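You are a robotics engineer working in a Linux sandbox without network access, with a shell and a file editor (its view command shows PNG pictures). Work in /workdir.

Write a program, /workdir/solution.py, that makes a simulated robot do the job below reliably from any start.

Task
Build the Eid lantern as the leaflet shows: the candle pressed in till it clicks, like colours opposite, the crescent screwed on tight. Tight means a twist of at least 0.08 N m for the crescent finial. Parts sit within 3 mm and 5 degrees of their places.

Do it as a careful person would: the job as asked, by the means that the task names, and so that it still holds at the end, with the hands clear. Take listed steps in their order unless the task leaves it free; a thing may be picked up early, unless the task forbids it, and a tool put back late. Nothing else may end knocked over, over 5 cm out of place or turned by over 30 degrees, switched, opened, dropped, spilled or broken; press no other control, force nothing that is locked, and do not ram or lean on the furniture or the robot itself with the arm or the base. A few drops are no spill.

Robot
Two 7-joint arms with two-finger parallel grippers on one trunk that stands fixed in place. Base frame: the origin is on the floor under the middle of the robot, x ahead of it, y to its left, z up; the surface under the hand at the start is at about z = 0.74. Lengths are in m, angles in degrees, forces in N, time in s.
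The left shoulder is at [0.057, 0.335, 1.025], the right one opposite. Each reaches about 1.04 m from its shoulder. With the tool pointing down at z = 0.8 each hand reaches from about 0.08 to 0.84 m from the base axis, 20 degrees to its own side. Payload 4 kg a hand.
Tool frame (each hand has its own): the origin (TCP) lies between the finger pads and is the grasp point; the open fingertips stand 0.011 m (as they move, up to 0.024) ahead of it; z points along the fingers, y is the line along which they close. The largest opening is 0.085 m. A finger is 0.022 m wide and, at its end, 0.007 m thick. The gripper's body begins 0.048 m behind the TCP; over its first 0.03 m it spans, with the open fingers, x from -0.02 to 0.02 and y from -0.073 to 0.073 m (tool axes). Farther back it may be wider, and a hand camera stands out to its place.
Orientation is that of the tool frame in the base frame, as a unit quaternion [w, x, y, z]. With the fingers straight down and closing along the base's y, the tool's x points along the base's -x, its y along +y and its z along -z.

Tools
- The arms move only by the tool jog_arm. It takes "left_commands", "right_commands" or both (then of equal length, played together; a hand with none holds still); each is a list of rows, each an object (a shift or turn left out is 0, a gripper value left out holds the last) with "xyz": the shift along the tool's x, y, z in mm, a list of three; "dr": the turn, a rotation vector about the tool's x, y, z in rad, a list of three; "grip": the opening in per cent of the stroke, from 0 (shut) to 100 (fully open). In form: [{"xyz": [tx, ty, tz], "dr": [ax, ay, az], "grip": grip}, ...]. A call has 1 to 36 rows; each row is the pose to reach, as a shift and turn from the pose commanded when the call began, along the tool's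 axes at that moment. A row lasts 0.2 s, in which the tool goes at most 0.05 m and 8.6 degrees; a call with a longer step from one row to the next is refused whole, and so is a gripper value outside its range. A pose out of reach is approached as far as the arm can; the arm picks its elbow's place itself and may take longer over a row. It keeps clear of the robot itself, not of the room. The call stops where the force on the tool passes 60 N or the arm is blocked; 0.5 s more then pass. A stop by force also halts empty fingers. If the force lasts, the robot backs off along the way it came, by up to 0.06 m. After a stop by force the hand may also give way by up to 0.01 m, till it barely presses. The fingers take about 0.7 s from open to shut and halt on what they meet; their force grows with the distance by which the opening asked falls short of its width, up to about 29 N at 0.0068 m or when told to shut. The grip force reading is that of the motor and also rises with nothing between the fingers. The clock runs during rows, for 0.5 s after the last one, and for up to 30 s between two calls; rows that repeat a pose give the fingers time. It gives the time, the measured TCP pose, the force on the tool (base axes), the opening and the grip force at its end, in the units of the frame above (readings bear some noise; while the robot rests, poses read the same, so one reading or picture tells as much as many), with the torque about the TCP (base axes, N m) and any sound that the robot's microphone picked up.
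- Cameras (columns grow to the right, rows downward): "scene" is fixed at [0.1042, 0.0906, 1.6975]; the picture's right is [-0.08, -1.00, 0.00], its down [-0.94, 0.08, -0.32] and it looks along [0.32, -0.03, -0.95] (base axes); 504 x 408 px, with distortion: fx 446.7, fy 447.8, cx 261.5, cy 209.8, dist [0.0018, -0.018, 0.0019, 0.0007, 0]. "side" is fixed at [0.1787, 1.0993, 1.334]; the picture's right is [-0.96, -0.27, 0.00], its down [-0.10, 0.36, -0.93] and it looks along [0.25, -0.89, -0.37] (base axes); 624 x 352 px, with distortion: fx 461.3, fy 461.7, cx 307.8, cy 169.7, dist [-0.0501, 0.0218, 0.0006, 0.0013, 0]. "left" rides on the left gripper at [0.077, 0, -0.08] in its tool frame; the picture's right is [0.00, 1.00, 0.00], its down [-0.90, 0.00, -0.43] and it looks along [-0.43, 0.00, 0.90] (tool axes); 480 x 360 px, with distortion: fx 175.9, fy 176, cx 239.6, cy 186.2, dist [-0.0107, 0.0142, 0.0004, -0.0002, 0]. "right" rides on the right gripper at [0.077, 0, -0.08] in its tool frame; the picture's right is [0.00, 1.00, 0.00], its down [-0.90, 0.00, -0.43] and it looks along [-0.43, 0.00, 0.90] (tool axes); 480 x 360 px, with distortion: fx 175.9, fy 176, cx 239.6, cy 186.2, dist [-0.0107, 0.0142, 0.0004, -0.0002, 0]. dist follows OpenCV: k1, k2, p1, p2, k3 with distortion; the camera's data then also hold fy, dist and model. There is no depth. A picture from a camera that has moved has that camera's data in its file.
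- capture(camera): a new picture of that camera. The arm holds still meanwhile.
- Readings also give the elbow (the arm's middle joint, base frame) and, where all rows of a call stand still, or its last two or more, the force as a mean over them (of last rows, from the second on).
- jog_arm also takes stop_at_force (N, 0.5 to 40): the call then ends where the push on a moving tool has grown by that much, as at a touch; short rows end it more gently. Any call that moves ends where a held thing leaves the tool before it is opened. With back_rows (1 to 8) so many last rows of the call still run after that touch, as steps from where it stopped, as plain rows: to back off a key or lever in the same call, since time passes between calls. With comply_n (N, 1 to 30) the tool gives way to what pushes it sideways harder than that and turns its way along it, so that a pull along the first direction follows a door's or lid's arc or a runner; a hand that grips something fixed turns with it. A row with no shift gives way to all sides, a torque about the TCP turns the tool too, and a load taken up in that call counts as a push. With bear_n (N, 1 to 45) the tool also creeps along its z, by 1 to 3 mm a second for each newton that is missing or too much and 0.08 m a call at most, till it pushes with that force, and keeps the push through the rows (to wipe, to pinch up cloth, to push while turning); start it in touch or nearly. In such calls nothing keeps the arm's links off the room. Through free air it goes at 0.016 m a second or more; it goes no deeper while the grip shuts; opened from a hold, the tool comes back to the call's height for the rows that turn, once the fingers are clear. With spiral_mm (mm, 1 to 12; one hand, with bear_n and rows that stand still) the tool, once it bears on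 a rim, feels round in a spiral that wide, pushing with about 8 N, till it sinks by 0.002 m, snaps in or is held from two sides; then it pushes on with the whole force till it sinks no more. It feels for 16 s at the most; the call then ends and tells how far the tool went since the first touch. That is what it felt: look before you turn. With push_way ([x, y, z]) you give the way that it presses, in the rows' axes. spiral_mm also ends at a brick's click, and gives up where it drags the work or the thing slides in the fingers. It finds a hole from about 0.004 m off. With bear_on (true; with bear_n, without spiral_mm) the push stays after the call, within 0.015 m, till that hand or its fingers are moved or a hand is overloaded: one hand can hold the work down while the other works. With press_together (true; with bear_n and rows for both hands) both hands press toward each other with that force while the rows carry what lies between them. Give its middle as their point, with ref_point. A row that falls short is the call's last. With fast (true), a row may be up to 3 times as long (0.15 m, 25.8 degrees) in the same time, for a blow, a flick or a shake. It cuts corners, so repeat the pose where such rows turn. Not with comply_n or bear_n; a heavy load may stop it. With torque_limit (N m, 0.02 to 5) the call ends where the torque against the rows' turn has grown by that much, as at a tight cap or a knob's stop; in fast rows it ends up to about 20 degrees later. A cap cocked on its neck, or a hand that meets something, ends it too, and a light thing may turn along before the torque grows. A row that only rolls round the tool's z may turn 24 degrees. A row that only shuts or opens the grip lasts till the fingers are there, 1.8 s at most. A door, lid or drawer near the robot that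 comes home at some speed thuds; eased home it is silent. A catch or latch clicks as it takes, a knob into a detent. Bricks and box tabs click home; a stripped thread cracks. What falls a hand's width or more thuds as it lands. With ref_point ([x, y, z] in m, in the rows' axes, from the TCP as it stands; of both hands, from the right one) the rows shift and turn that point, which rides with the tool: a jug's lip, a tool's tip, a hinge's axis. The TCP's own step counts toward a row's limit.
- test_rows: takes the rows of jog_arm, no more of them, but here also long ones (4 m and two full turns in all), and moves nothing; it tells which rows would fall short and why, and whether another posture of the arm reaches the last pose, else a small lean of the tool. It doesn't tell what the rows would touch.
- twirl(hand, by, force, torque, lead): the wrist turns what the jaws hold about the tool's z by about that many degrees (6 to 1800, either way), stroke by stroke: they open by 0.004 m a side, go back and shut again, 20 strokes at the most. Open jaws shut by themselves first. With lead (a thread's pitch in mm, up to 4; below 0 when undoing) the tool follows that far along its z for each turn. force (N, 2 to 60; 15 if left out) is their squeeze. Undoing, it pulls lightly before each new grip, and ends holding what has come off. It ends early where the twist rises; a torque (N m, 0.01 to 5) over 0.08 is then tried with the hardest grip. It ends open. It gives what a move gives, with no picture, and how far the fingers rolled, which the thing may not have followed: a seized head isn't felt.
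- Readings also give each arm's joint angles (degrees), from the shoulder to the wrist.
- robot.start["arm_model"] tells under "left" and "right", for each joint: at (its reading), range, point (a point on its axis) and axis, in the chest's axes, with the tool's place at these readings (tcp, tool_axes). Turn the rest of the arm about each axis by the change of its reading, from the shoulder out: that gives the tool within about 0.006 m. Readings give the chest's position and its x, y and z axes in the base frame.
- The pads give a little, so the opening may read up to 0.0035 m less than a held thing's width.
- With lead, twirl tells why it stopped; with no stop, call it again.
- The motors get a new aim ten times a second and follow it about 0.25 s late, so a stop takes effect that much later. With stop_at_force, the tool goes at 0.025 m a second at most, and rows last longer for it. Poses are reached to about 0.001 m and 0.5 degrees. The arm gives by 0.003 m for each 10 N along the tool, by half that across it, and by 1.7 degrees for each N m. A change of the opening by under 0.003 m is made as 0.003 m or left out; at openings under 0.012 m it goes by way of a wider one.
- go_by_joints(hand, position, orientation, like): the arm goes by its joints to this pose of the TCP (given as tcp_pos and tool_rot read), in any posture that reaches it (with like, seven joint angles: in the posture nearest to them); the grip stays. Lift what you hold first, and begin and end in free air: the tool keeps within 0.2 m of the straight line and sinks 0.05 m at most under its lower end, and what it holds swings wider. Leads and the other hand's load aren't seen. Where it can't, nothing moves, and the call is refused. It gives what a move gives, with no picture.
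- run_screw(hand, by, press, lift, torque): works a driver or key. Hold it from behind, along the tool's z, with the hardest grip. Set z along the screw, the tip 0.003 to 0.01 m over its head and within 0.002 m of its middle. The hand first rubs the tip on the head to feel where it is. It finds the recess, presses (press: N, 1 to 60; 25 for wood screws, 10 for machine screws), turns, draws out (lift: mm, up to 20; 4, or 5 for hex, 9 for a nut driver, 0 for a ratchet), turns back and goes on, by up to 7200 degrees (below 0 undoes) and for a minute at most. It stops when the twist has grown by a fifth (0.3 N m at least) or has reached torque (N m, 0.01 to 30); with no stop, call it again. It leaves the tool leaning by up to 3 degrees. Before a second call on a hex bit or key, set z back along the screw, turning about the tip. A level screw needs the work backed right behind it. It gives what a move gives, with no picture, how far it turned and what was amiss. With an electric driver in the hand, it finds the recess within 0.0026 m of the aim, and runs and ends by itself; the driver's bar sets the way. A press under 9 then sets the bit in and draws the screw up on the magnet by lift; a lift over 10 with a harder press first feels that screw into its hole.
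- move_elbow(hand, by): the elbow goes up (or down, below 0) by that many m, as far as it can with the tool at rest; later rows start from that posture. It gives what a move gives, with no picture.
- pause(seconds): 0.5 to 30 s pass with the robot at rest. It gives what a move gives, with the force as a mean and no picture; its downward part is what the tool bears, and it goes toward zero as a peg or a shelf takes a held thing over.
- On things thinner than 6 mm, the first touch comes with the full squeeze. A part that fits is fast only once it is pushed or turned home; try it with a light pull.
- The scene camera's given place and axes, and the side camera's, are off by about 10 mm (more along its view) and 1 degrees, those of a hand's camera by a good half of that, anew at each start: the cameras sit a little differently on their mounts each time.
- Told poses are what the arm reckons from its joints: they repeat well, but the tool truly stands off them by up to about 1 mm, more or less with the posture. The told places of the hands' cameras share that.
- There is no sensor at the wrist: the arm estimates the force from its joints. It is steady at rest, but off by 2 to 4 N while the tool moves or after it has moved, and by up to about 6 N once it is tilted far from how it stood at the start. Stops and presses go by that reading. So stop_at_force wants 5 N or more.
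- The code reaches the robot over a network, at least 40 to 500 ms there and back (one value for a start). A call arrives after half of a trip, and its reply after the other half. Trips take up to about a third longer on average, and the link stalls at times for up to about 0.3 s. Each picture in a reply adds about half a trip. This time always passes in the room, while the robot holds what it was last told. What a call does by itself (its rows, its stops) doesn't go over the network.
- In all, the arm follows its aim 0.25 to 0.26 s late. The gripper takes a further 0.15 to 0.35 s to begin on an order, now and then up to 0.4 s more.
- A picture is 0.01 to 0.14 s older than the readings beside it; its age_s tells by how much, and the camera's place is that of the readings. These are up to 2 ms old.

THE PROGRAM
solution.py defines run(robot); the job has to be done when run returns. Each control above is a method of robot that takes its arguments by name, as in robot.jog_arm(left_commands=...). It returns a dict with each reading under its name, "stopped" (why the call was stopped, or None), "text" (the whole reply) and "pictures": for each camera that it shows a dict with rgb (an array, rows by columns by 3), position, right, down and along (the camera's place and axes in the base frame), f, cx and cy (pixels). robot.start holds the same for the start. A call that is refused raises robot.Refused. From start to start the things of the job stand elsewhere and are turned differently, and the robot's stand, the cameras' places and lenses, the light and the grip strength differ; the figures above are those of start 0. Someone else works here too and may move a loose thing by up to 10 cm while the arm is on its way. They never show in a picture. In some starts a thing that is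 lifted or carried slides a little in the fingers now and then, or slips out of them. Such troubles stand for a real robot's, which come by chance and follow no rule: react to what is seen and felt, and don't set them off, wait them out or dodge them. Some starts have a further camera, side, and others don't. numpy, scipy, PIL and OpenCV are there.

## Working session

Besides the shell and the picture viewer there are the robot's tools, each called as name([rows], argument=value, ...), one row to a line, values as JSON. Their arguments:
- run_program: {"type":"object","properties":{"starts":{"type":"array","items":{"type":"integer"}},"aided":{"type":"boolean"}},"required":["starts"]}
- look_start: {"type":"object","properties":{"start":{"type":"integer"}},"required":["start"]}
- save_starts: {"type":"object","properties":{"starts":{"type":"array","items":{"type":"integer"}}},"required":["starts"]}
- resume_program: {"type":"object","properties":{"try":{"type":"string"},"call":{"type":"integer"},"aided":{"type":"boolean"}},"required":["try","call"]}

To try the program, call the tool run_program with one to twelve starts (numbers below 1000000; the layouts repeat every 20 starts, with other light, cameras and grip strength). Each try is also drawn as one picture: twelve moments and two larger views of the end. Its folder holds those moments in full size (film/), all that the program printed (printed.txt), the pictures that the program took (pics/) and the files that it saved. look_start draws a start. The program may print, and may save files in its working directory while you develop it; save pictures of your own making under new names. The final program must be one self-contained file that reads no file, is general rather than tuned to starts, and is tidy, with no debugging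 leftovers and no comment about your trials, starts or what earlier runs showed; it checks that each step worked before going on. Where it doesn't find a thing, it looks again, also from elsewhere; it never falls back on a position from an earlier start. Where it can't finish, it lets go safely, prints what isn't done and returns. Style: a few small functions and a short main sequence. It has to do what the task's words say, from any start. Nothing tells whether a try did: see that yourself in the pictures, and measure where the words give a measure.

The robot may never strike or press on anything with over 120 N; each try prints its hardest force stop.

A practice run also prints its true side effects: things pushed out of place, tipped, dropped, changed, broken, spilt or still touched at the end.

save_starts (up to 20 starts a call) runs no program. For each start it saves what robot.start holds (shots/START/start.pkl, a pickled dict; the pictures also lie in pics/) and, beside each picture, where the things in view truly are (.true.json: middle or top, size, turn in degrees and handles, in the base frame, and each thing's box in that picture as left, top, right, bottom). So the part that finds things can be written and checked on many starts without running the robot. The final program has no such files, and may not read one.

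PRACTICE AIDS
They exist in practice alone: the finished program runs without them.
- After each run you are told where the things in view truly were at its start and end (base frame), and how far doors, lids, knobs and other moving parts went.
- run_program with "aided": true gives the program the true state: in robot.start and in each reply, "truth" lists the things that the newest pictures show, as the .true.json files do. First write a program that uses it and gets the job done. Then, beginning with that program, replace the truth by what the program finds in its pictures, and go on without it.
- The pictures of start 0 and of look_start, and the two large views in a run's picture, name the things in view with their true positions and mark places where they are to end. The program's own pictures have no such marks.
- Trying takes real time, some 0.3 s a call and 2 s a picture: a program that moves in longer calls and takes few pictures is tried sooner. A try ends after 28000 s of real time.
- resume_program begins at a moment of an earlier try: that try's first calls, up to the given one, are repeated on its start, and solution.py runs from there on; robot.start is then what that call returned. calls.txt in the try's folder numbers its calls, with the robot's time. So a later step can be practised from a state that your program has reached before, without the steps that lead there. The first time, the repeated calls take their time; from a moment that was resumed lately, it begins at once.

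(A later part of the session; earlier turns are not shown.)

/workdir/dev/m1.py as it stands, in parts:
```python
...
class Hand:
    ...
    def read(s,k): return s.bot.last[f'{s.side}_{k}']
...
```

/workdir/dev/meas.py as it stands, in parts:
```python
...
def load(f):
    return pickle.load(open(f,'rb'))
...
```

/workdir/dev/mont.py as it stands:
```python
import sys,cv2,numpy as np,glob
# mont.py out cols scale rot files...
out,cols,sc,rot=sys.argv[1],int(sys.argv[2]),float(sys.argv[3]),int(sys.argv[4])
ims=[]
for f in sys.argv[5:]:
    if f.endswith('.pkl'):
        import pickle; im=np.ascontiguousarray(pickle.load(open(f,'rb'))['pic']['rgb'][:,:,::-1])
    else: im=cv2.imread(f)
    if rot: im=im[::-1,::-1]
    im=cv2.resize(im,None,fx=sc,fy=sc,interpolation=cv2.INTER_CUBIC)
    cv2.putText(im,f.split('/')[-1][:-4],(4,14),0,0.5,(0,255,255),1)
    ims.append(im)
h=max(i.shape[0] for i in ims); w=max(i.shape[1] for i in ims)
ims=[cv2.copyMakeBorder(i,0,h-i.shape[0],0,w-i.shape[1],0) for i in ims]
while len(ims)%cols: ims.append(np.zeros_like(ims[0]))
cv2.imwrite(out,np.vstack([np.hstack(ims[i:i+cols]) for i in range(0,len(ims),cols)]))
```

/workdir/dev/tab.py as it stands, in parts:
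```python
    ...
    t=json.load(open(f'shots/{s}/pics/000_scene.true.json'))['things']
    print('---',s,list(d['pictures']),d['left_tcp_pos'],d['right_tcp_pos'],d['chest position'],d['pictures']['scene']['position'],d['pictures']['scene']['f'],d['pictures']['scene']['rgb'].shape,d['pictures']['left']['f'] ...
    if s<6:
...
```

View /workdir/v/a.png

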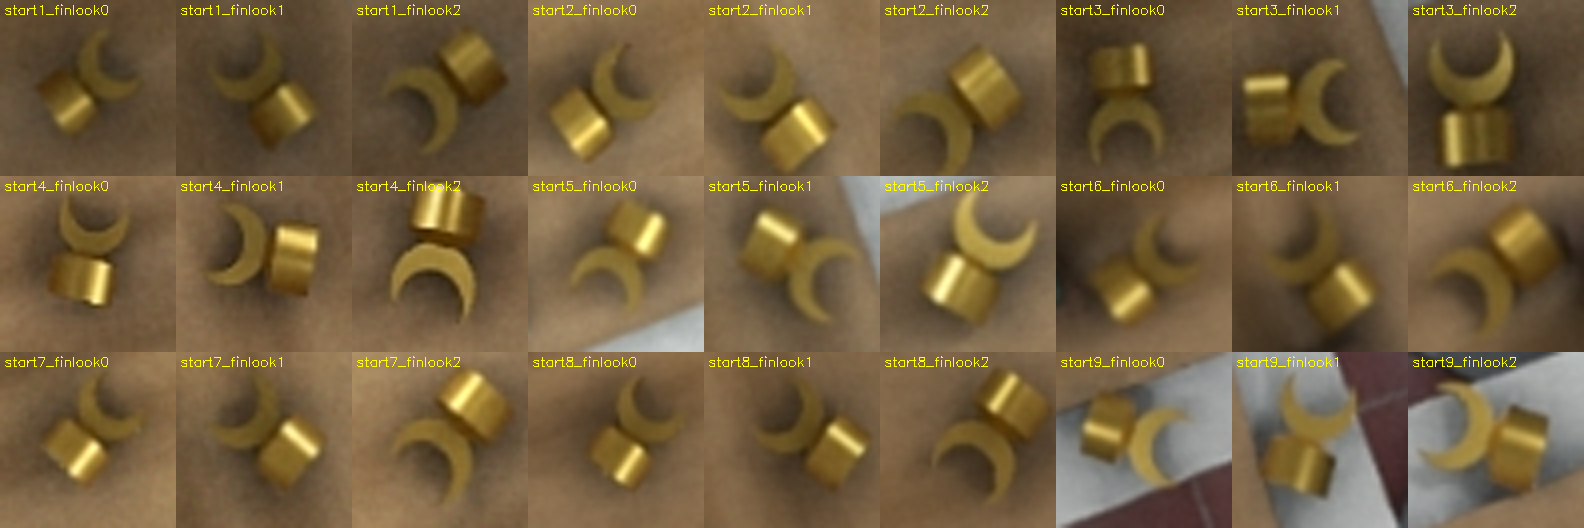

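View /workdir/v/b.png

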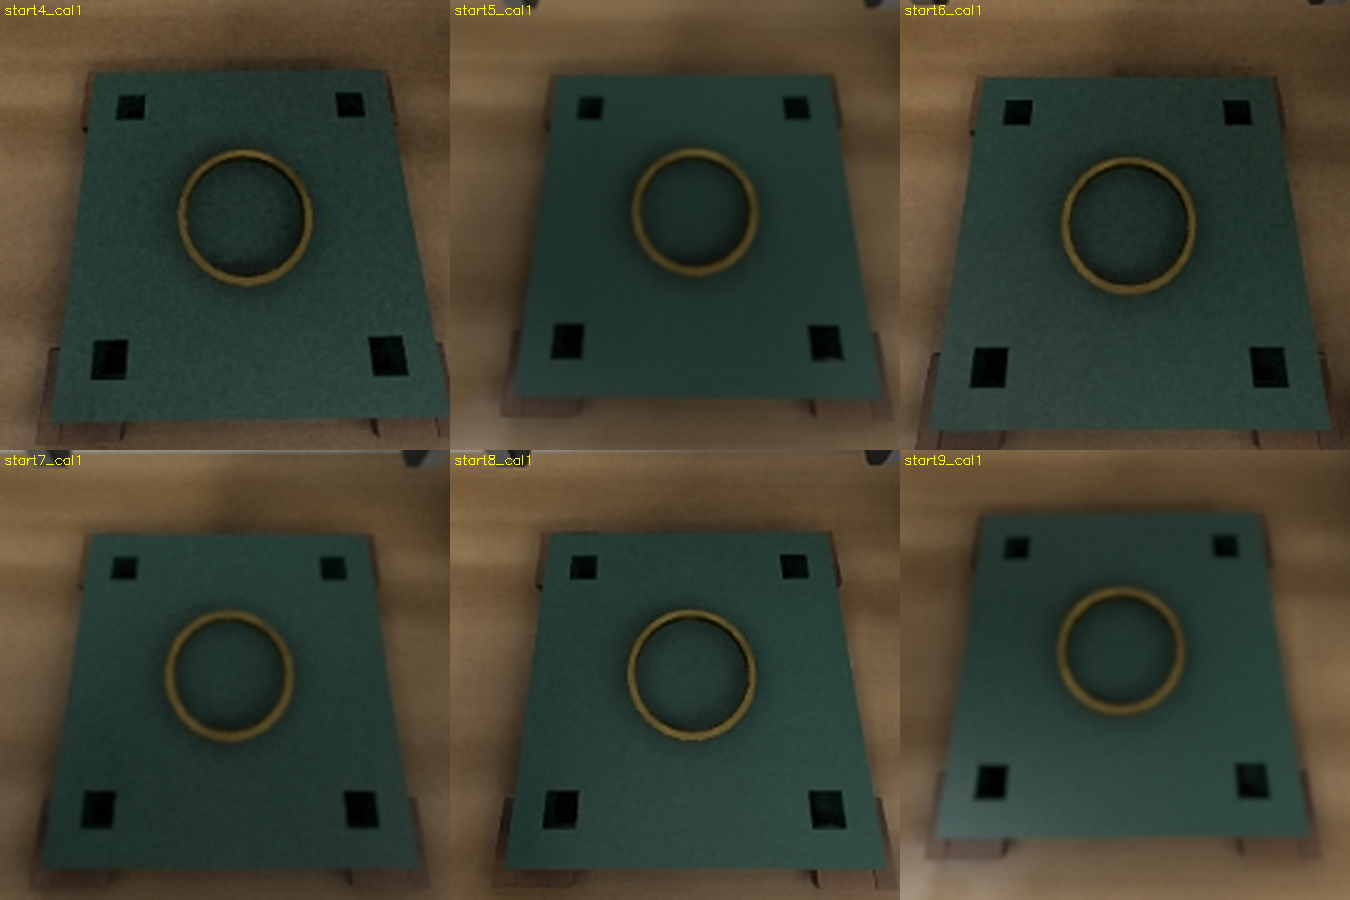

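```bash
cd /workdir; cat > dev/col.py <<'E'
import pickle,glob,numpy as np,cv2
def proj(p,P):
    q=(np.atleast_2d(P)-p['position'])@np.array([p['right'],p['down'],p['along']]).T
    return np.c_[p['cx']+p['f']*q[:,0]/q[:,2],p['cy']+p['f']*q[:,1]/q[:,2]]
W=np.zeros((700,900,3),np.uint8)
for f in sorted(glob.glob('runs/01[12]_start*/*finlook[01]*.pkl')+glob.glob('runs/01[12]_start*/*survey*.pkl')+glob.glob('runs/01[12]_start*/*cal0*.pkl')):
    d=pickle.load(open(f,'rb')); p=d['pic']; im=cv2.GaussianBlur(p['rgb'].astype(np.float32),(0,0),0.7)+6
    a=np.log(im[...,0]/im[...,1]); b=np.log(im[...,1]/im[...,2]); m=im.mean(2)>45
    wood=m&(a>0.15)&(a<0.4)&(b>0.2)&(b<0.55)
    grey=(im.mean(2)>110)&(abs(a)<0.12)&(abs(b)<0.12)
    print(f[9:],'wood',np.median(a[wood]).round(3),np.median(b[wood]).round(3),a[wood].std().round(3),b[wood].std().round(3),wood.mean().round(2),'grey',np.median(a[grey]).round(3),np.median(b[grey]).round(3),np.median(im[grey]).round())
    a=a-np.median(a[wood])+0.27; b=b-np.median(b[wood])+0.36
    x=np.clip(((a[m]+0.7)*500).astype(int),0,899); y=np.clip((350-(b[m]-0.2)*300).astype(int),0,699)
    W[y,x]=p['rgb'][m][:,::-1]
for k in np.arange(-0.6,1.1,0.2):
    cv2.putText(W,f'{k:.1f}',(int((k+0.7)*500),690),0,0.4,(255,255,255)); W[::6,int((k+0.7)*500)]=255
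for k in np.arange(-0.8,1.3,0.2):
    cv2.putText(W,f'{k:.1f}',(0,int(350-(k-0.2)*300)),0,0.4,(255,255,255)); W[int(350-(k-0.2)*300),::6]=255
cv2.imwrite('v/a.png',W)
E
python dev/col.py | awk 'NR%3==0'
```

```text
start1/s010_cal0.pkl wood 0.2 0.318 0.035 0.045 0.36 grey -0.008 0.042 155.0
start1/s063_finlook1.pkl wood 0.21 0.338 0.044 0.046 0.2 grey -0.011 0.039 152.0
start2/s010_cal0.pkl wood 0.186 0.304 0.036 0.045 0.37 grey -0.023 0.031 154.0
start2/s064_finlook1.pkl wood 0.192 0.322 0.03 0.038 0.23 grey -0.026 0.025 174.0
start3/s010_cal0.pkl wood 0.199 0.307 0.035 0.048 0.37 grey -0.01 0.029 148.0
start3/s064_finlook1.pkl wood 0.211 0.338 0.032 0.045 0.24 grey -0.012 0.025 149.0
start4/s010_cal0.pkl wood 0.219 0.317 0.041 0.05 0.4 grey 0.016 0.045 185.0
start4/s064_finlook1.pkl wood 0.243 0.347 0.05 0.038 0.23 grey 0.013 0.042 182.0
start5/s010_cal0.pkl wood 0.185 0.292 0.037 0.048 0.34 grey -0.023 0.019 185.0
start5/s064_finlook1.pkl wood 0.193 0.321 0.043 0.051 0.18 grey -0.025 0.014 182.0
start6/s010_cal0.pkl wood 0.217 0.318 0.038 0.047 0.4 grey 0.011 0.046 190.0
start6/s064_finlook1.pkl wood 0.223 0.325 0.043 0.045 0.23 grey 0.009 0.043 168.0
start7/s010_cal0.pkl wood 0.22 0.346 0.038 0.049 0.4 grey 0.011 0.069 194.0
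start7/s064_finlook1.pkl wood 0.223 0.347 0.051 0.044 0.24 grey 0.007 0.065 180.0
start8/s010_cal0.pkl wood 0.223 0.317 0.038 0.051 0.39 grey 0.018 0.052 168.0
start8/s064_finlook1.pkl wood 0.23 0.336 0.051 0.04 0.22 grey 0.013 0.048 166.0
start9/s010_cal0.pkl wood 0.199 0.294 0.037 0.045 0.4 grey -0.01 0.016 181.0
start9/s064_finlook1.pkl wood 0.223 0.331 0.05 0.041 0.23 grey -0.011 0.013 185.0
```

View /workdir/v/a.png

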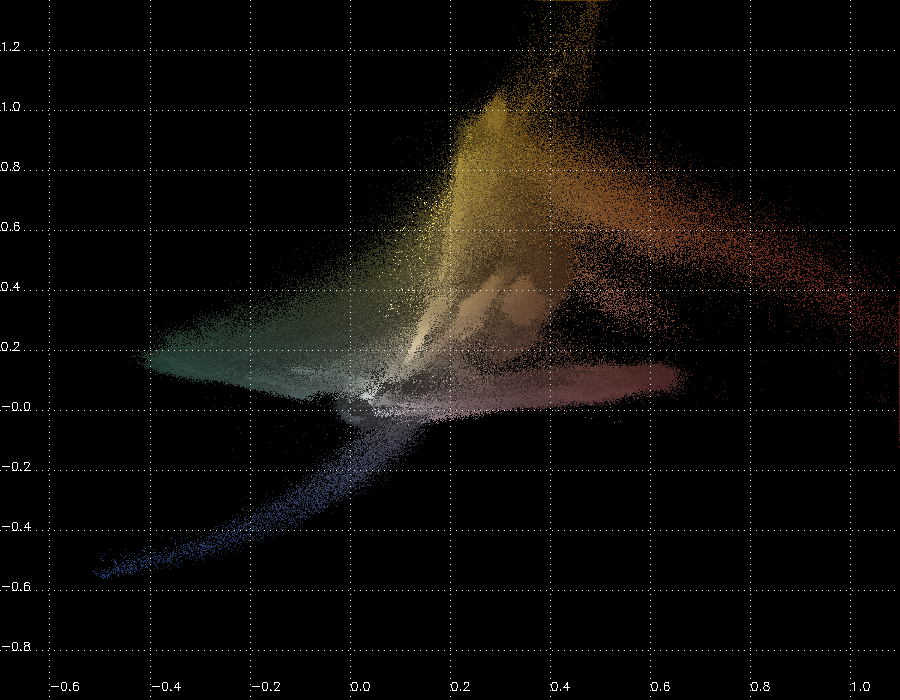

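```bash
cd /workdir; python dev/mont.py v/a.png 4 1 1 runs/012_start6/s0{18,19,20,21,22,23,24,38,39,40,41,55,57,58,59,60}*.pkl
```

```text
(no output)
```

View /workdir/v/a.png

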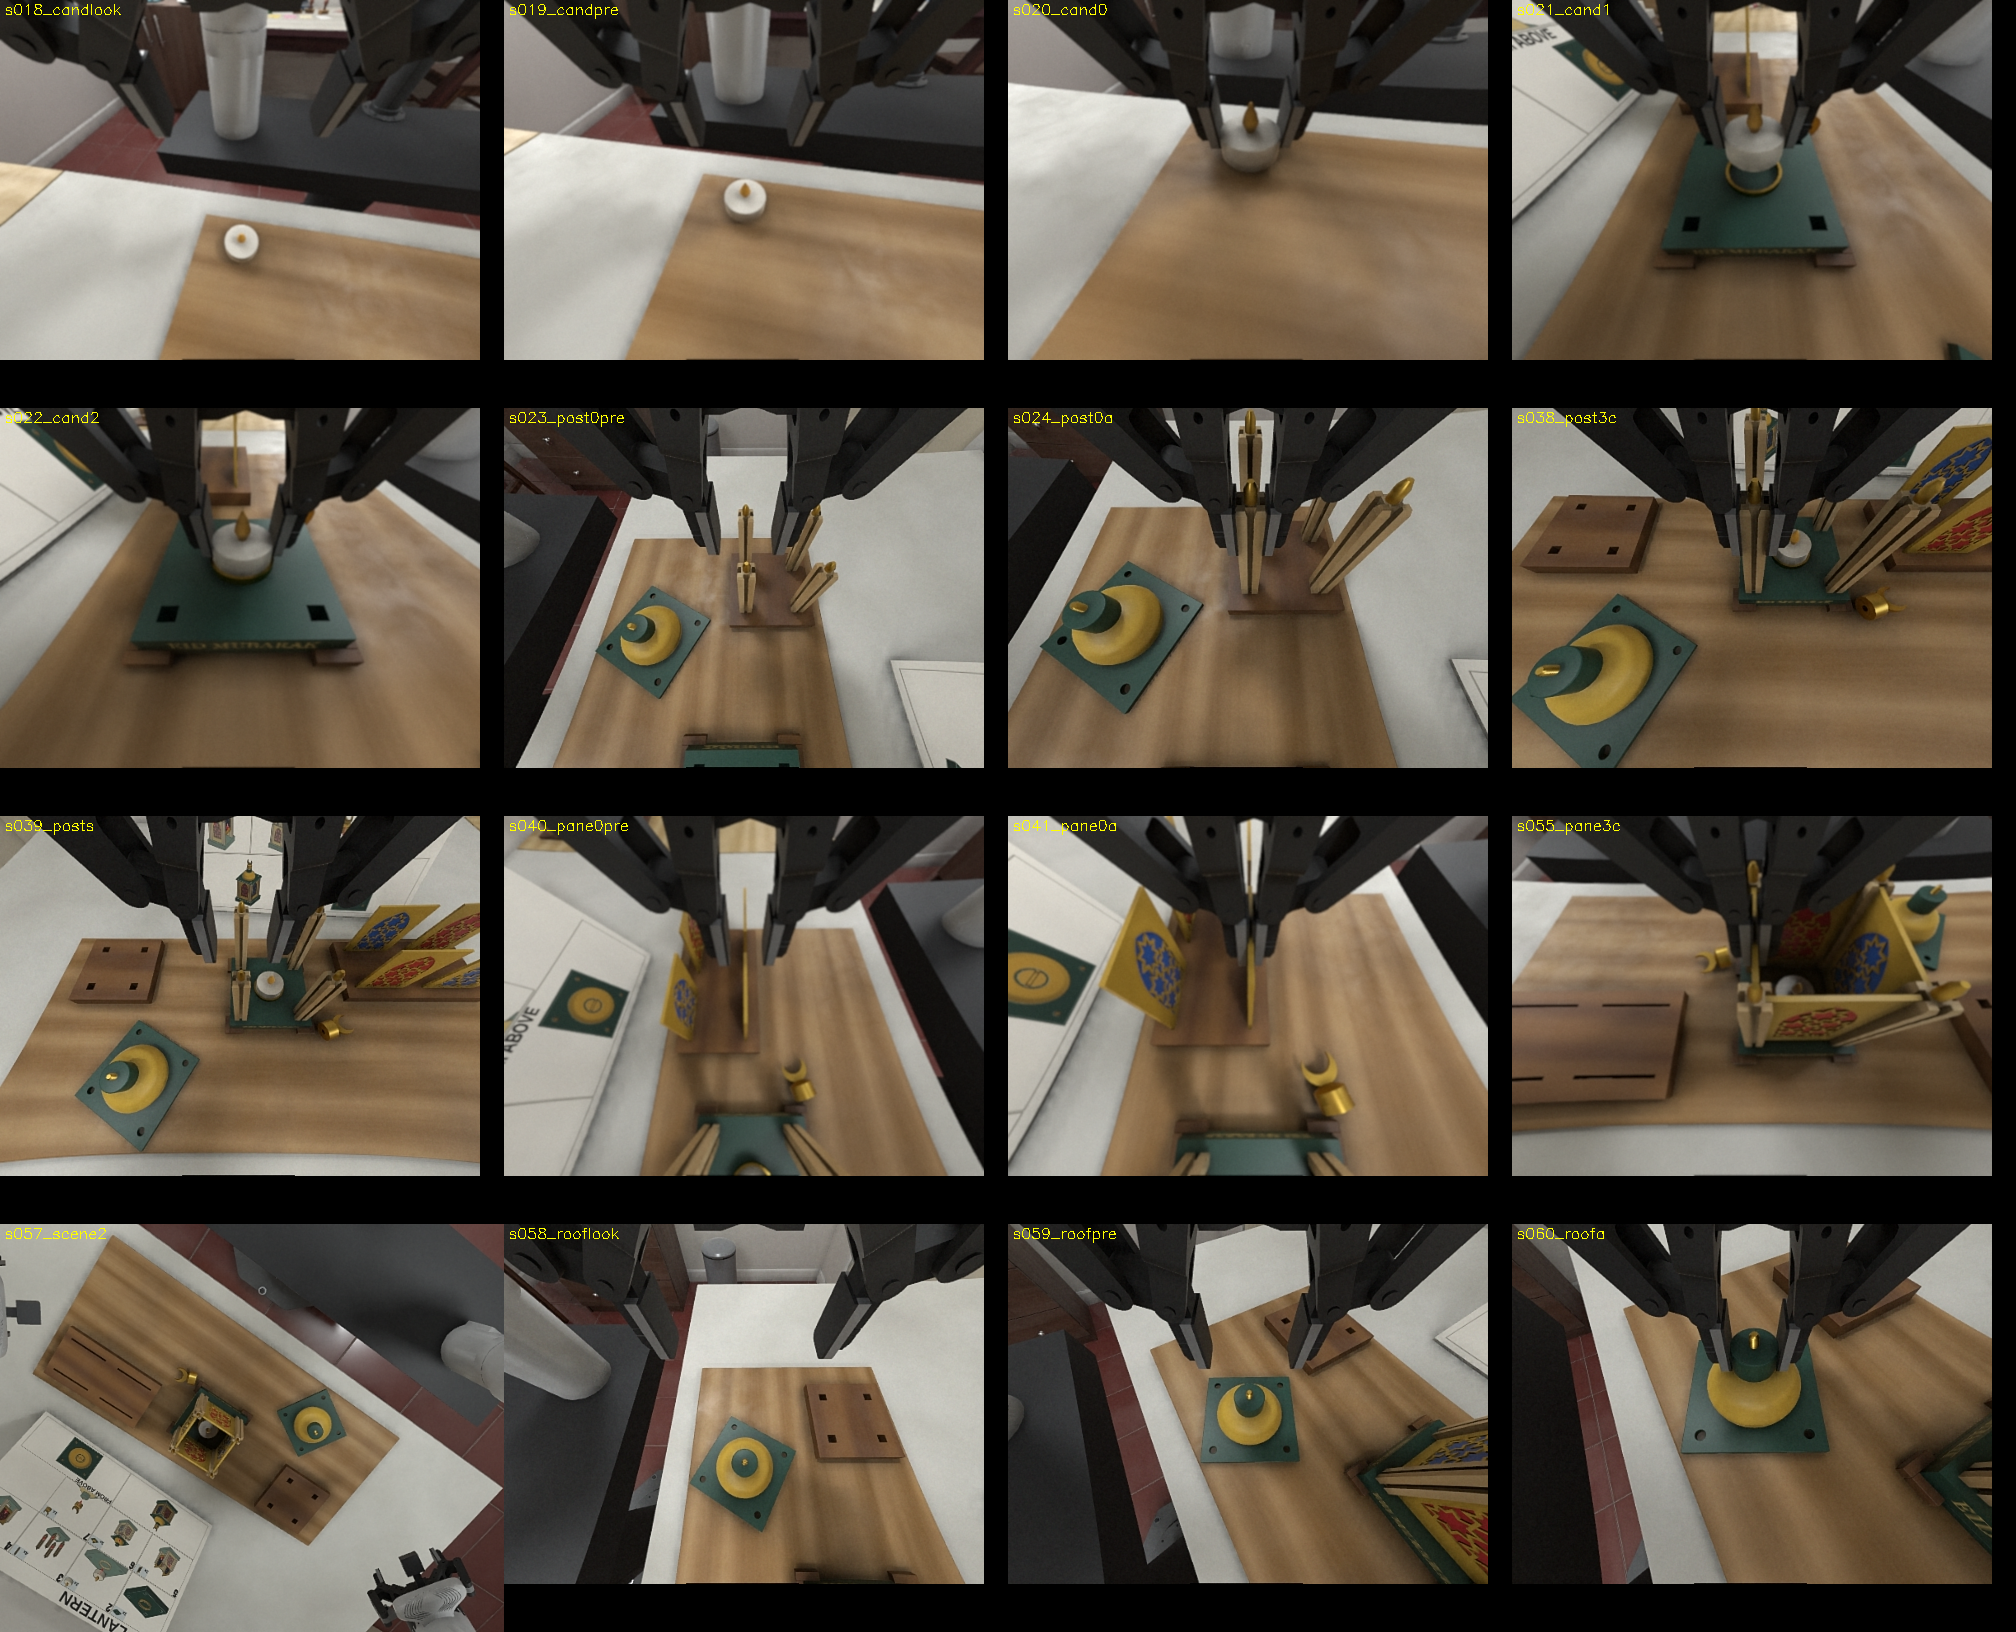

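```bash
cd /workdir; mkdir -p src; cat > src/a_head.py <<'E'
"""Builds the Eid lantern: candle, four posts, red panes, blue panes, roof, crescent finial."""
import itertools
from collections import namedtuple

import cv2
import numpy as np
from scipy.optimize import least_squares
from scipy.spatial.transform import Rotation

TABLE, BOARD, RACK, FLOOR = 0.740, 0.746, 0.762, 0.766  # heights; FLOOR is the lantern base's top
UP = np.array([0.0, 0.0, 1.0])
CORNERS = [(1, -1), (-1, -1), (1, 1), (-1, 1)]
PITCH = 0.041  # from the lantern's middle to its posts and panes


# ---------------------------------------------------------------- poses (4 x 4, metres and degrees)

def frame(x=0.0, y=0.0, z=0.0, yaw=0.0, pitch=0.0, roll=0.0):
    pose = np.eye(4)
    pose[:3, :3] = Rotation.from_euler('ZYX', [yaw, pitch, roll], degrees=True).as_matrix()
    pose[:3, 3] = x, y, z
    return pose


def apply(pose, points):
    return points @ pose[:3, :3].T + pose[:3, 3]


def inverse(pose):
    return np.linalg.inv(pose)


def heading(direction):
    return np.degrees(np.arctan2(direction[1], direction[0]))


def unit(v):
    return v / (np.linalg.norm(v, axis=-1, keepdims=True) + 1e-12)
E
cat > src/b_shapes.py <<'E'


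# ---------------------------------------------------------------- what the parts look like
# A shape is a table of edge samples: point, tangent, the normals of the two faces that meet
# there, and the colour that is stronger inside the edge than outside (sizes below in mm).

GREEN, NOT_GREEN, GOLD, WARM, WHITE, DARK, RED, BLUE = range(8)


def rectangle(w, h, x=0.0, y=0.0):
    return np.array([(-w, -h), (w, -h), (w, h), (-w, h)]) / 2 + (x, y)


def arc(r, x=0.0, y=0.0, start=0, end=345, count=24):
    a = np.radians(np.linspace(start, end, count))
    return np.c_[x + r * np.cos(a), y + r * np.sin(a)]


def prism(outline, z0, z1, colour, place=np.eye(4), gap=4.0):
    """Edges of an anticlockwise outline drawn out from z0 to z1; a flat mark if the two are equal."""
    corners = np.c_[outline, np.zeros(len(outline))]
    sides = np.roll(corners, -1, 0) - corners
    normals = np.cross(unit(sides), UP)
    rows = []
    for k, (corner, side, normal) in enumerate(zip(corners, sides, normals)):
        count = max(1, round(np.linalg.norm(side) / gap))
        for p in corner + np.outer((np.arange(count) + 0.5) / count, side):
            rows.append([p + z1 * UP, unit(side), UP, normal if z1 > z0 else 0.02 * normal - UP])
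            if z1 > z0:
                rows.append([p + z0 * UP, unit(side), -UP, normal])
        rows += [[corner + z * UP, UP, normals[k - 1], normal] for z in np.arange(z0 + gap / 2, z1 - 1, gap)]
    rows = np.array(rows) @ place[:3, :3].T
    rows[:, 0] = rows[:, 0] / 1000 + place[:3, 3]
    return np.c_[rows.reshape(-1, 12), np.full(len(rows), colour)].astype(np.float32)


UPRIGHT = frame(roll=90)
HOLES = np.vstack([prism(rectangle(10, 10, 41 * i, 41 * j), 0, 0, DARK, gap=2.5) for i, j in CORNERS])
PLINTH = np.vstack([HOLES, prism(rectangle(112, 112), -20, 0, GREEN, gap=7)])
BASE = np.vstack([PLINTH, prism(arc(21.5), 6, 6, WARM), prism(arc(19), 6, 6, GREEN)])
E
cat > src/c_vision.py <<'E'


# ---------------------------------------------------------------- finding shapes in pictures

class View:
    """A picture as maps of colour strength, with the camera's pose (corrected by its mount's error)."""

    def __init__(self, picture, mount=np.eye(4)):
        self.lens = picture
        self.told = np.eye(4)
        self.told[:3, :3] = Rotation.from_matrix(np.c_[picture['right'], picture['down'], picture['along']]).as_matrix()
        self.told[:3, 3] = picture['position']
        self.pose = self.told @ mount
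        r, g, b = cv2.split(cv2.GaussianBlur(np.float32(picture['rgb']), (0, 0), 0.6))
        self.maps = np.vstack([(g - r) / 20, (r - g) / 12, (g - b - 1.1 * np.maximum(r - g, 0)) / 12, (r - b) / 30,
                               (b - 0.45 * r) / 25, -(r + g + b) / 60, (r - 1.6 * g) / 20, (b - r) / 15])

    def pixels(self, points):
        """Pixels of points given in the camera's frame, and whether each lies in the picture."""
        lens, (height, width) = self.lens, self.lens['rgb'].shape[:2]
        k1, k2, p1, p2, k3 = map(float, lens.get('dist', np.zeros(5)))
        depth = np.maximum(points[..., 2], 1e-3)
        x, y = np.clip(points[..., 0] / depth, -2, 2), np.clip(points[..., 1] / depth, -2, 2)
        r = x * x + y * y
        stretch = 1 + r * (k1 + r * (k2 + r * k3))
        u = lens['cx'] + lens['f'] * (x * stretch + 2 * p1 * x * y + p2 * (r + 2 * x * x))
        v = lens['cy'] + lens.get('fy', lens['f']) * (y * stretch + 2 * p2 * x * y + p1 * (r + 2 * y * y))
        return u, v, (u > 1) & (u < width - 2) & (v > 1) & (v < height - 4) & (r < 3.2)

    def colour(self, colour, points):
        """Strength of a colour at points given in the camera's frame; 0 outside the picture."""
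        u, v, inside = self.pixels(points)
        u, v = np.atleast_2d(np.float32(u), np.float32(v + colour * len(self.lens['rgb'])))
        return np.where(inside, cv2.remap(self.maps, u, v, cv2.INTER_LINEAR).reshape(inside.shape), np.nan)

    def outline(self, shape, poses):
        """Per pose: the edge points, a step of one pixel outward from each, and which are on the outline."""
        poses = np.float32(inverse(self.pose) @ poses)
        point, tangent, one, other = (shape[:, k:k + 3] @ poses[..., :3, :3].swapaxes(-1, -2) for k in (0, 3, 6, 9))
        point = point + poses[..., None, :3, 3]
        across = unit(np.cross(tangent, point))
        across *= np.sign((across * (one + other)).sum(-1, keepdims=True)) * point[..., 2:] / self.lens['f']
        return point, across, (one * point).sum(-1) * (other * point).sum(-1) < 0

    def match(self, shape, poses, reach=1.5):
        """Per pose: how well the picture shows the shape's outline, from about 0 to 1."""
        point, across, active = self.outline(shape, poses)
        step = self.colour(shape[:, 12], point - reach * across) - self.colour(shape[:, 12], point + reach * across)
        return (np.tanh(np.nan_to_num(step)) * active).sum(-1) / (active.sum(-1) + 1)

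    def edges(self, shape, pose, reach):
        """Edge points of the shape, each with the plane through the camera in which the picture shows it."""
        point, across, active = self.outline(shape, pose)
        offsets = np.arange(-reach - 1, reach + 1.1, 0.25)
        profile = self.colour(shape[:, 12:], point[:, None] + offsets[:, None] * across[:, None])
        drop, offsets = np.nan_to_num(profile[:, :-8] - profile[:, 8:]), offsets[4:-4]
        strength = drop.max(1)
        peak = np.maximum(drop - 0.7 * strength[:, None], 0) * (abs(offsets - offsets[drop.argmax(1), None]) < 1.6)
        offset = peak @ offsets / (peak.sum(1) + 1e-9)
        plane = unit(across - offset[:, None] * point * (across ** 2).sum(1, keepdims=True) / (point ** 2).sum(1, keepdims=True))
        plane *= (np.tanh(strength) / np.linalg.norm(across, axis=1))[:, None]
        found = active & (strength > 0.3) & (abs(offset) < reach - 0.4)
        return shape[found, :3], plane[found]


def misfit(edges, pose):
    """Distances in pixels between found edges and a shape at this pose in the camera's frame."""
    points, planes = edges
    return (apply(pose, points) * planes).sum(1)


def nudge(amounts):
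    return frame(*amounts[:3] / 1000, *amounts[3:])


def refine(shape, views, pose, spread, reaches=(5, 3, 2, 2)):
    """Fits the pose to the pictures; spread is how far (mm, degrees) it may be off along and about its own axes."""
    spread, amounts = np.array(spread, float), np.zeros(6)
    for reach in reaches:
        found = [(inverse(view.pose), view.edges(shape, pose @ nudge(amounts * spread), reach)) for view in views]
        def residuals(a):
            moved = pose @ nudge(a * spread)
            return np.concatenate([misfit(edges, camera @ moved) for camera, edges in found] + [0.4 * a])
        amounts = least_squares(residuals, amounts, loss='cauchy', f_scale=0.2 * reach, max_nfev=25).x
    pose = pose @ nudge(amounts * spread)
    return pose, np.mean([view.match(shape, pose) for view in views])


def calibrate(views, sightings, base):
    """The error of a hand camera's mount and the base's pose that best explain several views of the base."""
    found = [(view.told, view.edges(PLINTH, seen, 2)) for view, seen in zip(views, sightings)]
    def poses(a):
        return nudge(a[:6]), base @ nudge(np.r_[a[6:10], 0, 0])
    def residuals(a):
        mount, pose = poses(a)
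        prior = a * [0.1, 0.1, 0.1, 0.5, 0.5, 0.5, 0.01, 0.01, 1.0, 0.01]
        return np.concatenate([misfit(edges, inverse(told @ mount) @ pose) for told, edges in found] + [prior])
    amounts = least_squares(residuals, np.zeros(10)).x
    fit = least_squares(residuals, amounts, loss='soft_l1', f_scale=0.5)
    return *poses(fit.x), np.median(abs(fit.fun))
E
cat > dev/vl.py <<'E'
import glob,pickle,sys,time
exec(''.join(open(f'/workdir/src/{n}.py').read() for n in ('a_head','b_shapes','c_vision')))
np.set_printoptions(suppress=True,precision=2,linewidth=200)
def load(f): return pickle.load(open(f,'rb'))
def truth(d,name,p=None):
    t=[t for t in d['last']['truth'] if name in t['name']]
    if p is not None and t: t=[min(t,key=lambda t:np.linalg.norm(np.array(t['centre'])-p))]
    return t[0] if t else None
def tcp(d,side=None):
    side=side or d['cam']; T=np.eye(4); T[:3,3]=d['last'][side+'_tcp_pos']; T[:3,:3]=Rotation.from_quat(d['last'][side+'_tool_rot'],scalar_first=True).as_matrix(); return T
def six(T): return np.r_[T[:3,3]*1000,Rotation.from_matrix(T[:3,:3]).as_euler('ZYX',degrees=True)]
def overlay(view,shape,pose,size=330,text='',pad=6,dots=True):
    p,a,act=view.outline(shape,pose); u,v,ins=view.pixels(p)
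    cu,cv_=(u.min()+u.max())/2,(v.min()+v.max())/2; h=max(np.ptp(u),np.ptp(v))/2+pad; s=size/2/h
    M=np.array([[-s,0,size/2+s*cu],[0,-s,size/2+s*cv_]])
    im=cv2.warpAffine(np.ascontiguousarray(view.lens['rgb'][:,:,::-1]),M,(size,size),flags=cv2.INTER_CUBIC)
    if dots:
        for x,y in zip(u[act],v[act]): cv2.circle(im,(int(round(size/2+s*(cu-x))),int(round(size/2+s*(cv_-y)))),1,(255,0,255),-1)
    cv2.putText(im,text,(3,12),0,0.42,(0,255,255),1); return im
def sheet(ims,cols,out):
    ims=list(ims)
    while len(ims)%cols: ims.append(np.zeros_like(ims[0]))
    cv2.imwrite(out,np.vstack([np.hstack(ims[i:i+cols]) for i in range(0,len(ims),cols)]))
def local(shape,view,pose,span,step,reach=3):
    g=np.arange(-span,span+1e-6,step); P=np.repeat(pose[None],len(g)**2,0)
    P[:,:2,3]+=np.array(list(itertools.product(g,g))); return P[view.match(shape,P,reach).argmax()]
E
cat > dev/t_cal.py <<'E'
exec(open('/workdir/dev/vl.py').read())
out={}
for run in sorted(glob.glob('runs/01[12]_start*')):
    for side in ('left','right'):
        D=[d for d in map(load,sorted(glob.glob(run+'/*cal?.pkl'))) if d['cam']==side]
        c=truth(D[0],'base')['centre']; B=frame(c[0],c[1],FLOOR); t=time.time()
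        V=[View(d['pic']) for d in D]
        S=[refine(BASE,[v],local(BASE,v,B,0.018,0.002),[5,5,5,2,2,2]) for v in V]
        m,b,e=calibrate(V,[s[0] for s in S],B)
        for v in V: v.pose=v.told@m
        per=np.array([six(inverse(b)@refine(PLINTH,[v],b,[3,3,0,1,0,0],(2,2))[0])[[0,1,3]] for v in V])
        print(run[9:],side,'scores',np.array([s[1] for s in S]).min().round(2),'mount',six(m),'base',six(inverse(B)@b)[:4],'res %.2f'%e,'per view sd',per.std(0),'%.1fs'%(time.time()-t))
        out[run,side]=(m,b)
pickle.dump(out,open('dev/cal.pkl','wb'))
E
python dev/t_cal.py
```

```text
start1 left scores 0.79 mount [ 2.77 -0.81 -2.84 -0.29  0.27 -0.2 ] base [-0.19  0.57  0.26  0.19] res 0.14 per view sd [0.19 0.13 0.03] 0.7s
start1 right scores 0.74 mount [ 1.08  1.79 -7.25  0.25  0.23 -0.25] base [ 0.2  -0.22  0.05  0.12] res 0.12 per view sd [0.12 0.14 0.04] 0.7s
start2 left scores 0.74 mount [ 3.14 -6.93  3.19 -0.59  0.02 -0.42] base [ 0.3  -0.03  0.57  0.2 ] res 0.18 per view sd [0.41 0.22 0.03] 0.5s
start2 right scores 0.82 mount [-2.94  6.05  7.82 -0.09  0.21  0.21] base [ 0.66 -0.21 -0.73 -0.08] res 0.13 per view sd [0.13 0.12 0.02] 0.5s
start3 left scores 0.78 mount [ 2.17  3.74  1.26 -0.31  0.36  0.17] base [-0.47  0.16  0.31  0.05] res 0.14 per view sd [0.11 0.05 0.05] 0.4s
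start3 right scores 0.74 mount [-6.49  1.42  8.11  0.67 -0.16 -0.44] base [-1.09  1.43 -0.85  0.07] res 0.15 per view sd [0.22 0.14 0.03] 0.5s
start4 left scores 0.83 mount [ 7.68 -2.99  6.6   0.44  0.05 -0.34] base [0.21 0.69 0.54 0.32] res 0.09 per view sd [0.07 0.06 0.03] 0.5s
start4 right scores 0.82 mount [ 0.66 -6.22  3.09  0.18  0.08 -0.19] base [ 0.15 -0.28 -0.8   0.03] res 0.10 per view sd [0.08 0.08 0.04] 0.5s
start5 left scores 0.73 mount [ 4.96 -1.74 -3.91 -0.24  0.84 -0.11] base [-0.34 -0.47  0.84  0.14] res 0.15 per view sd [0.14 0.11 0.04] 0.5s
start5 right scores 0.8 mount [ 1.97  1.39  0.42 -0.17  0.57  0.45] base [ 0.8   0.55 -0.57  0.09] res 0.14 per view sd [0.1  0.13 0.04] 0.6s
start6 left scores 0.82 mount [ 1.71 -0.82  6.73 -0.03 -0.04 -0.4 ] base [ 0.07 -0.04  0.53  0.09] res 0.11 per view sd [0.1  0.19 0.02] 0.5s
start6 right scores 0.77 mount [ 2.51  1.27  6.56  0.29 -0.29 -0.02] base [-0.51 -0.02 -0.38  0.04] res 0.16 per view sd [0.12 0.07 0.02] 0.5s
start7 left scores 0.76 mount [ 3.24  1.2  -0.51 -0.13  0.02 -0.38] base [-0.3   1.02 -0.57  0.08] res 0.13 per view sd [0.17 0.2  0.05] 0.5s
start7 right scores 0.84 mount [ 4.35 -1.96 -4.71 -0.21  0.02 -0.21] base [0.93 0.61 0.03 0.04] res 0.11 per view sd [0.08 0.15 0.03] 0.5s
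start8 left scores 0.79 mount [ 5.86  0.43  1.01 -0.08  0.6  -0.34] base [0.18 0.76 0.15 0.25] res 0.10 per view sd [0.09 0.15 0.03] 0.5s
start8 right scores 0.79 mount [ 9.6   0.6  -7.09  0.25  0.   -0.05] base [ 0.5  -0.34 -0.84 -0.01] res 0.10 per view sd [0.08 0.07 0.02] 0.6s
start9 left scores 0.74 mount [-2.3  -5.21 -1.85  0.2   0.54  0.27] base [-0.23  0.17  0.46  0.14] res 0.18 per view sd [0.1  0.12 0.04] 0.5s
start9 right scores 0.78 mount [-1.56 -1.01  5.47  0.1  -0.11  0.17] base [ 0.15 -0.75 -1.01 -0.06] res 0.12 per view sd [0.12 0.13 0.03] 0.5s
```

```bash
cd /workdir; cat > dev/t_geo.py <<'E'
exec(open('/workdir/dev/vl.py').read())
CAL=pickle.load(open('dev/cal.pkl','rb'))
def views(pat):
    for f in sorted(glob.glob('runs/01[12]_start*/'+pat)):
        d=load(f); run=f.rsplit('/',1)[0]
        if d['cam']=='scene': continue
        m,b=CAL[run,d['cam']]; v=View(d['pic'],m)
        d['off']=b@inverse(frame(*truth(load(glob.glob(run+'/*cal0*')[0]),'base')['centre'][:2],FLOOR)); d['name']=run[14:]+f.split('/')[-1][4:-4]
        yield d,v
E
cat > dev/t1.py <<'E'
exec(open('/workdir/dev/t_geo.py').read())
ims=[]
ROOF=np.vstack([prism(rectangle(108,108),0,4,GREEN,gap=6),*[prism(arc(3.75,41*i,41*j,0,315,8),4,4,NOT_GREEN) for i,j in CORNERS],prism(arc(36),4,4,WARM),prism(arc(15),36,56,GREEN),prism(arc(3,0,0,0,315,8),56,65,WARM)])
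CANDLE=np.vstack([prism(arc(19),0,20,WHITE),prism(arc(19),20,20,WHITE),prism(arc(3.5,0,0,0,315,8),24,33,WARM,gap=2)])
POST=np.vstack([prism(rectangle(16,16),0,104,GOLD),prism(arc(3,0,0,0,315,8),104,112,GOLD,gap=2)])
for pat,name,shape,dz in (('*roofpre*','roof',ROOF,-0.0325),('*roofb*','roof',ROOF,-0.0325),('*candpre*','candle',CANDLE,-0.0185),('*cand1*','candle',CANDLE,-0.0185),('*post0b*','post',POST,-0.05)):
    for d,v in [x for x in views(pat) if x[0]['name'][0] in '1468']:
        t=truth(d,name,tcp(d)[:3,3]-[0,0,0.04]); c=t['centre']; T=d['off']@frame(c[0],c[1],c[2]+dz,t['yaw'])
        ims.append(overlay(v,shape,T,380,d['name']))
sheet(ims,5,'v/a.png')
E
python dev/t1.py
```

```text
(no output)
```

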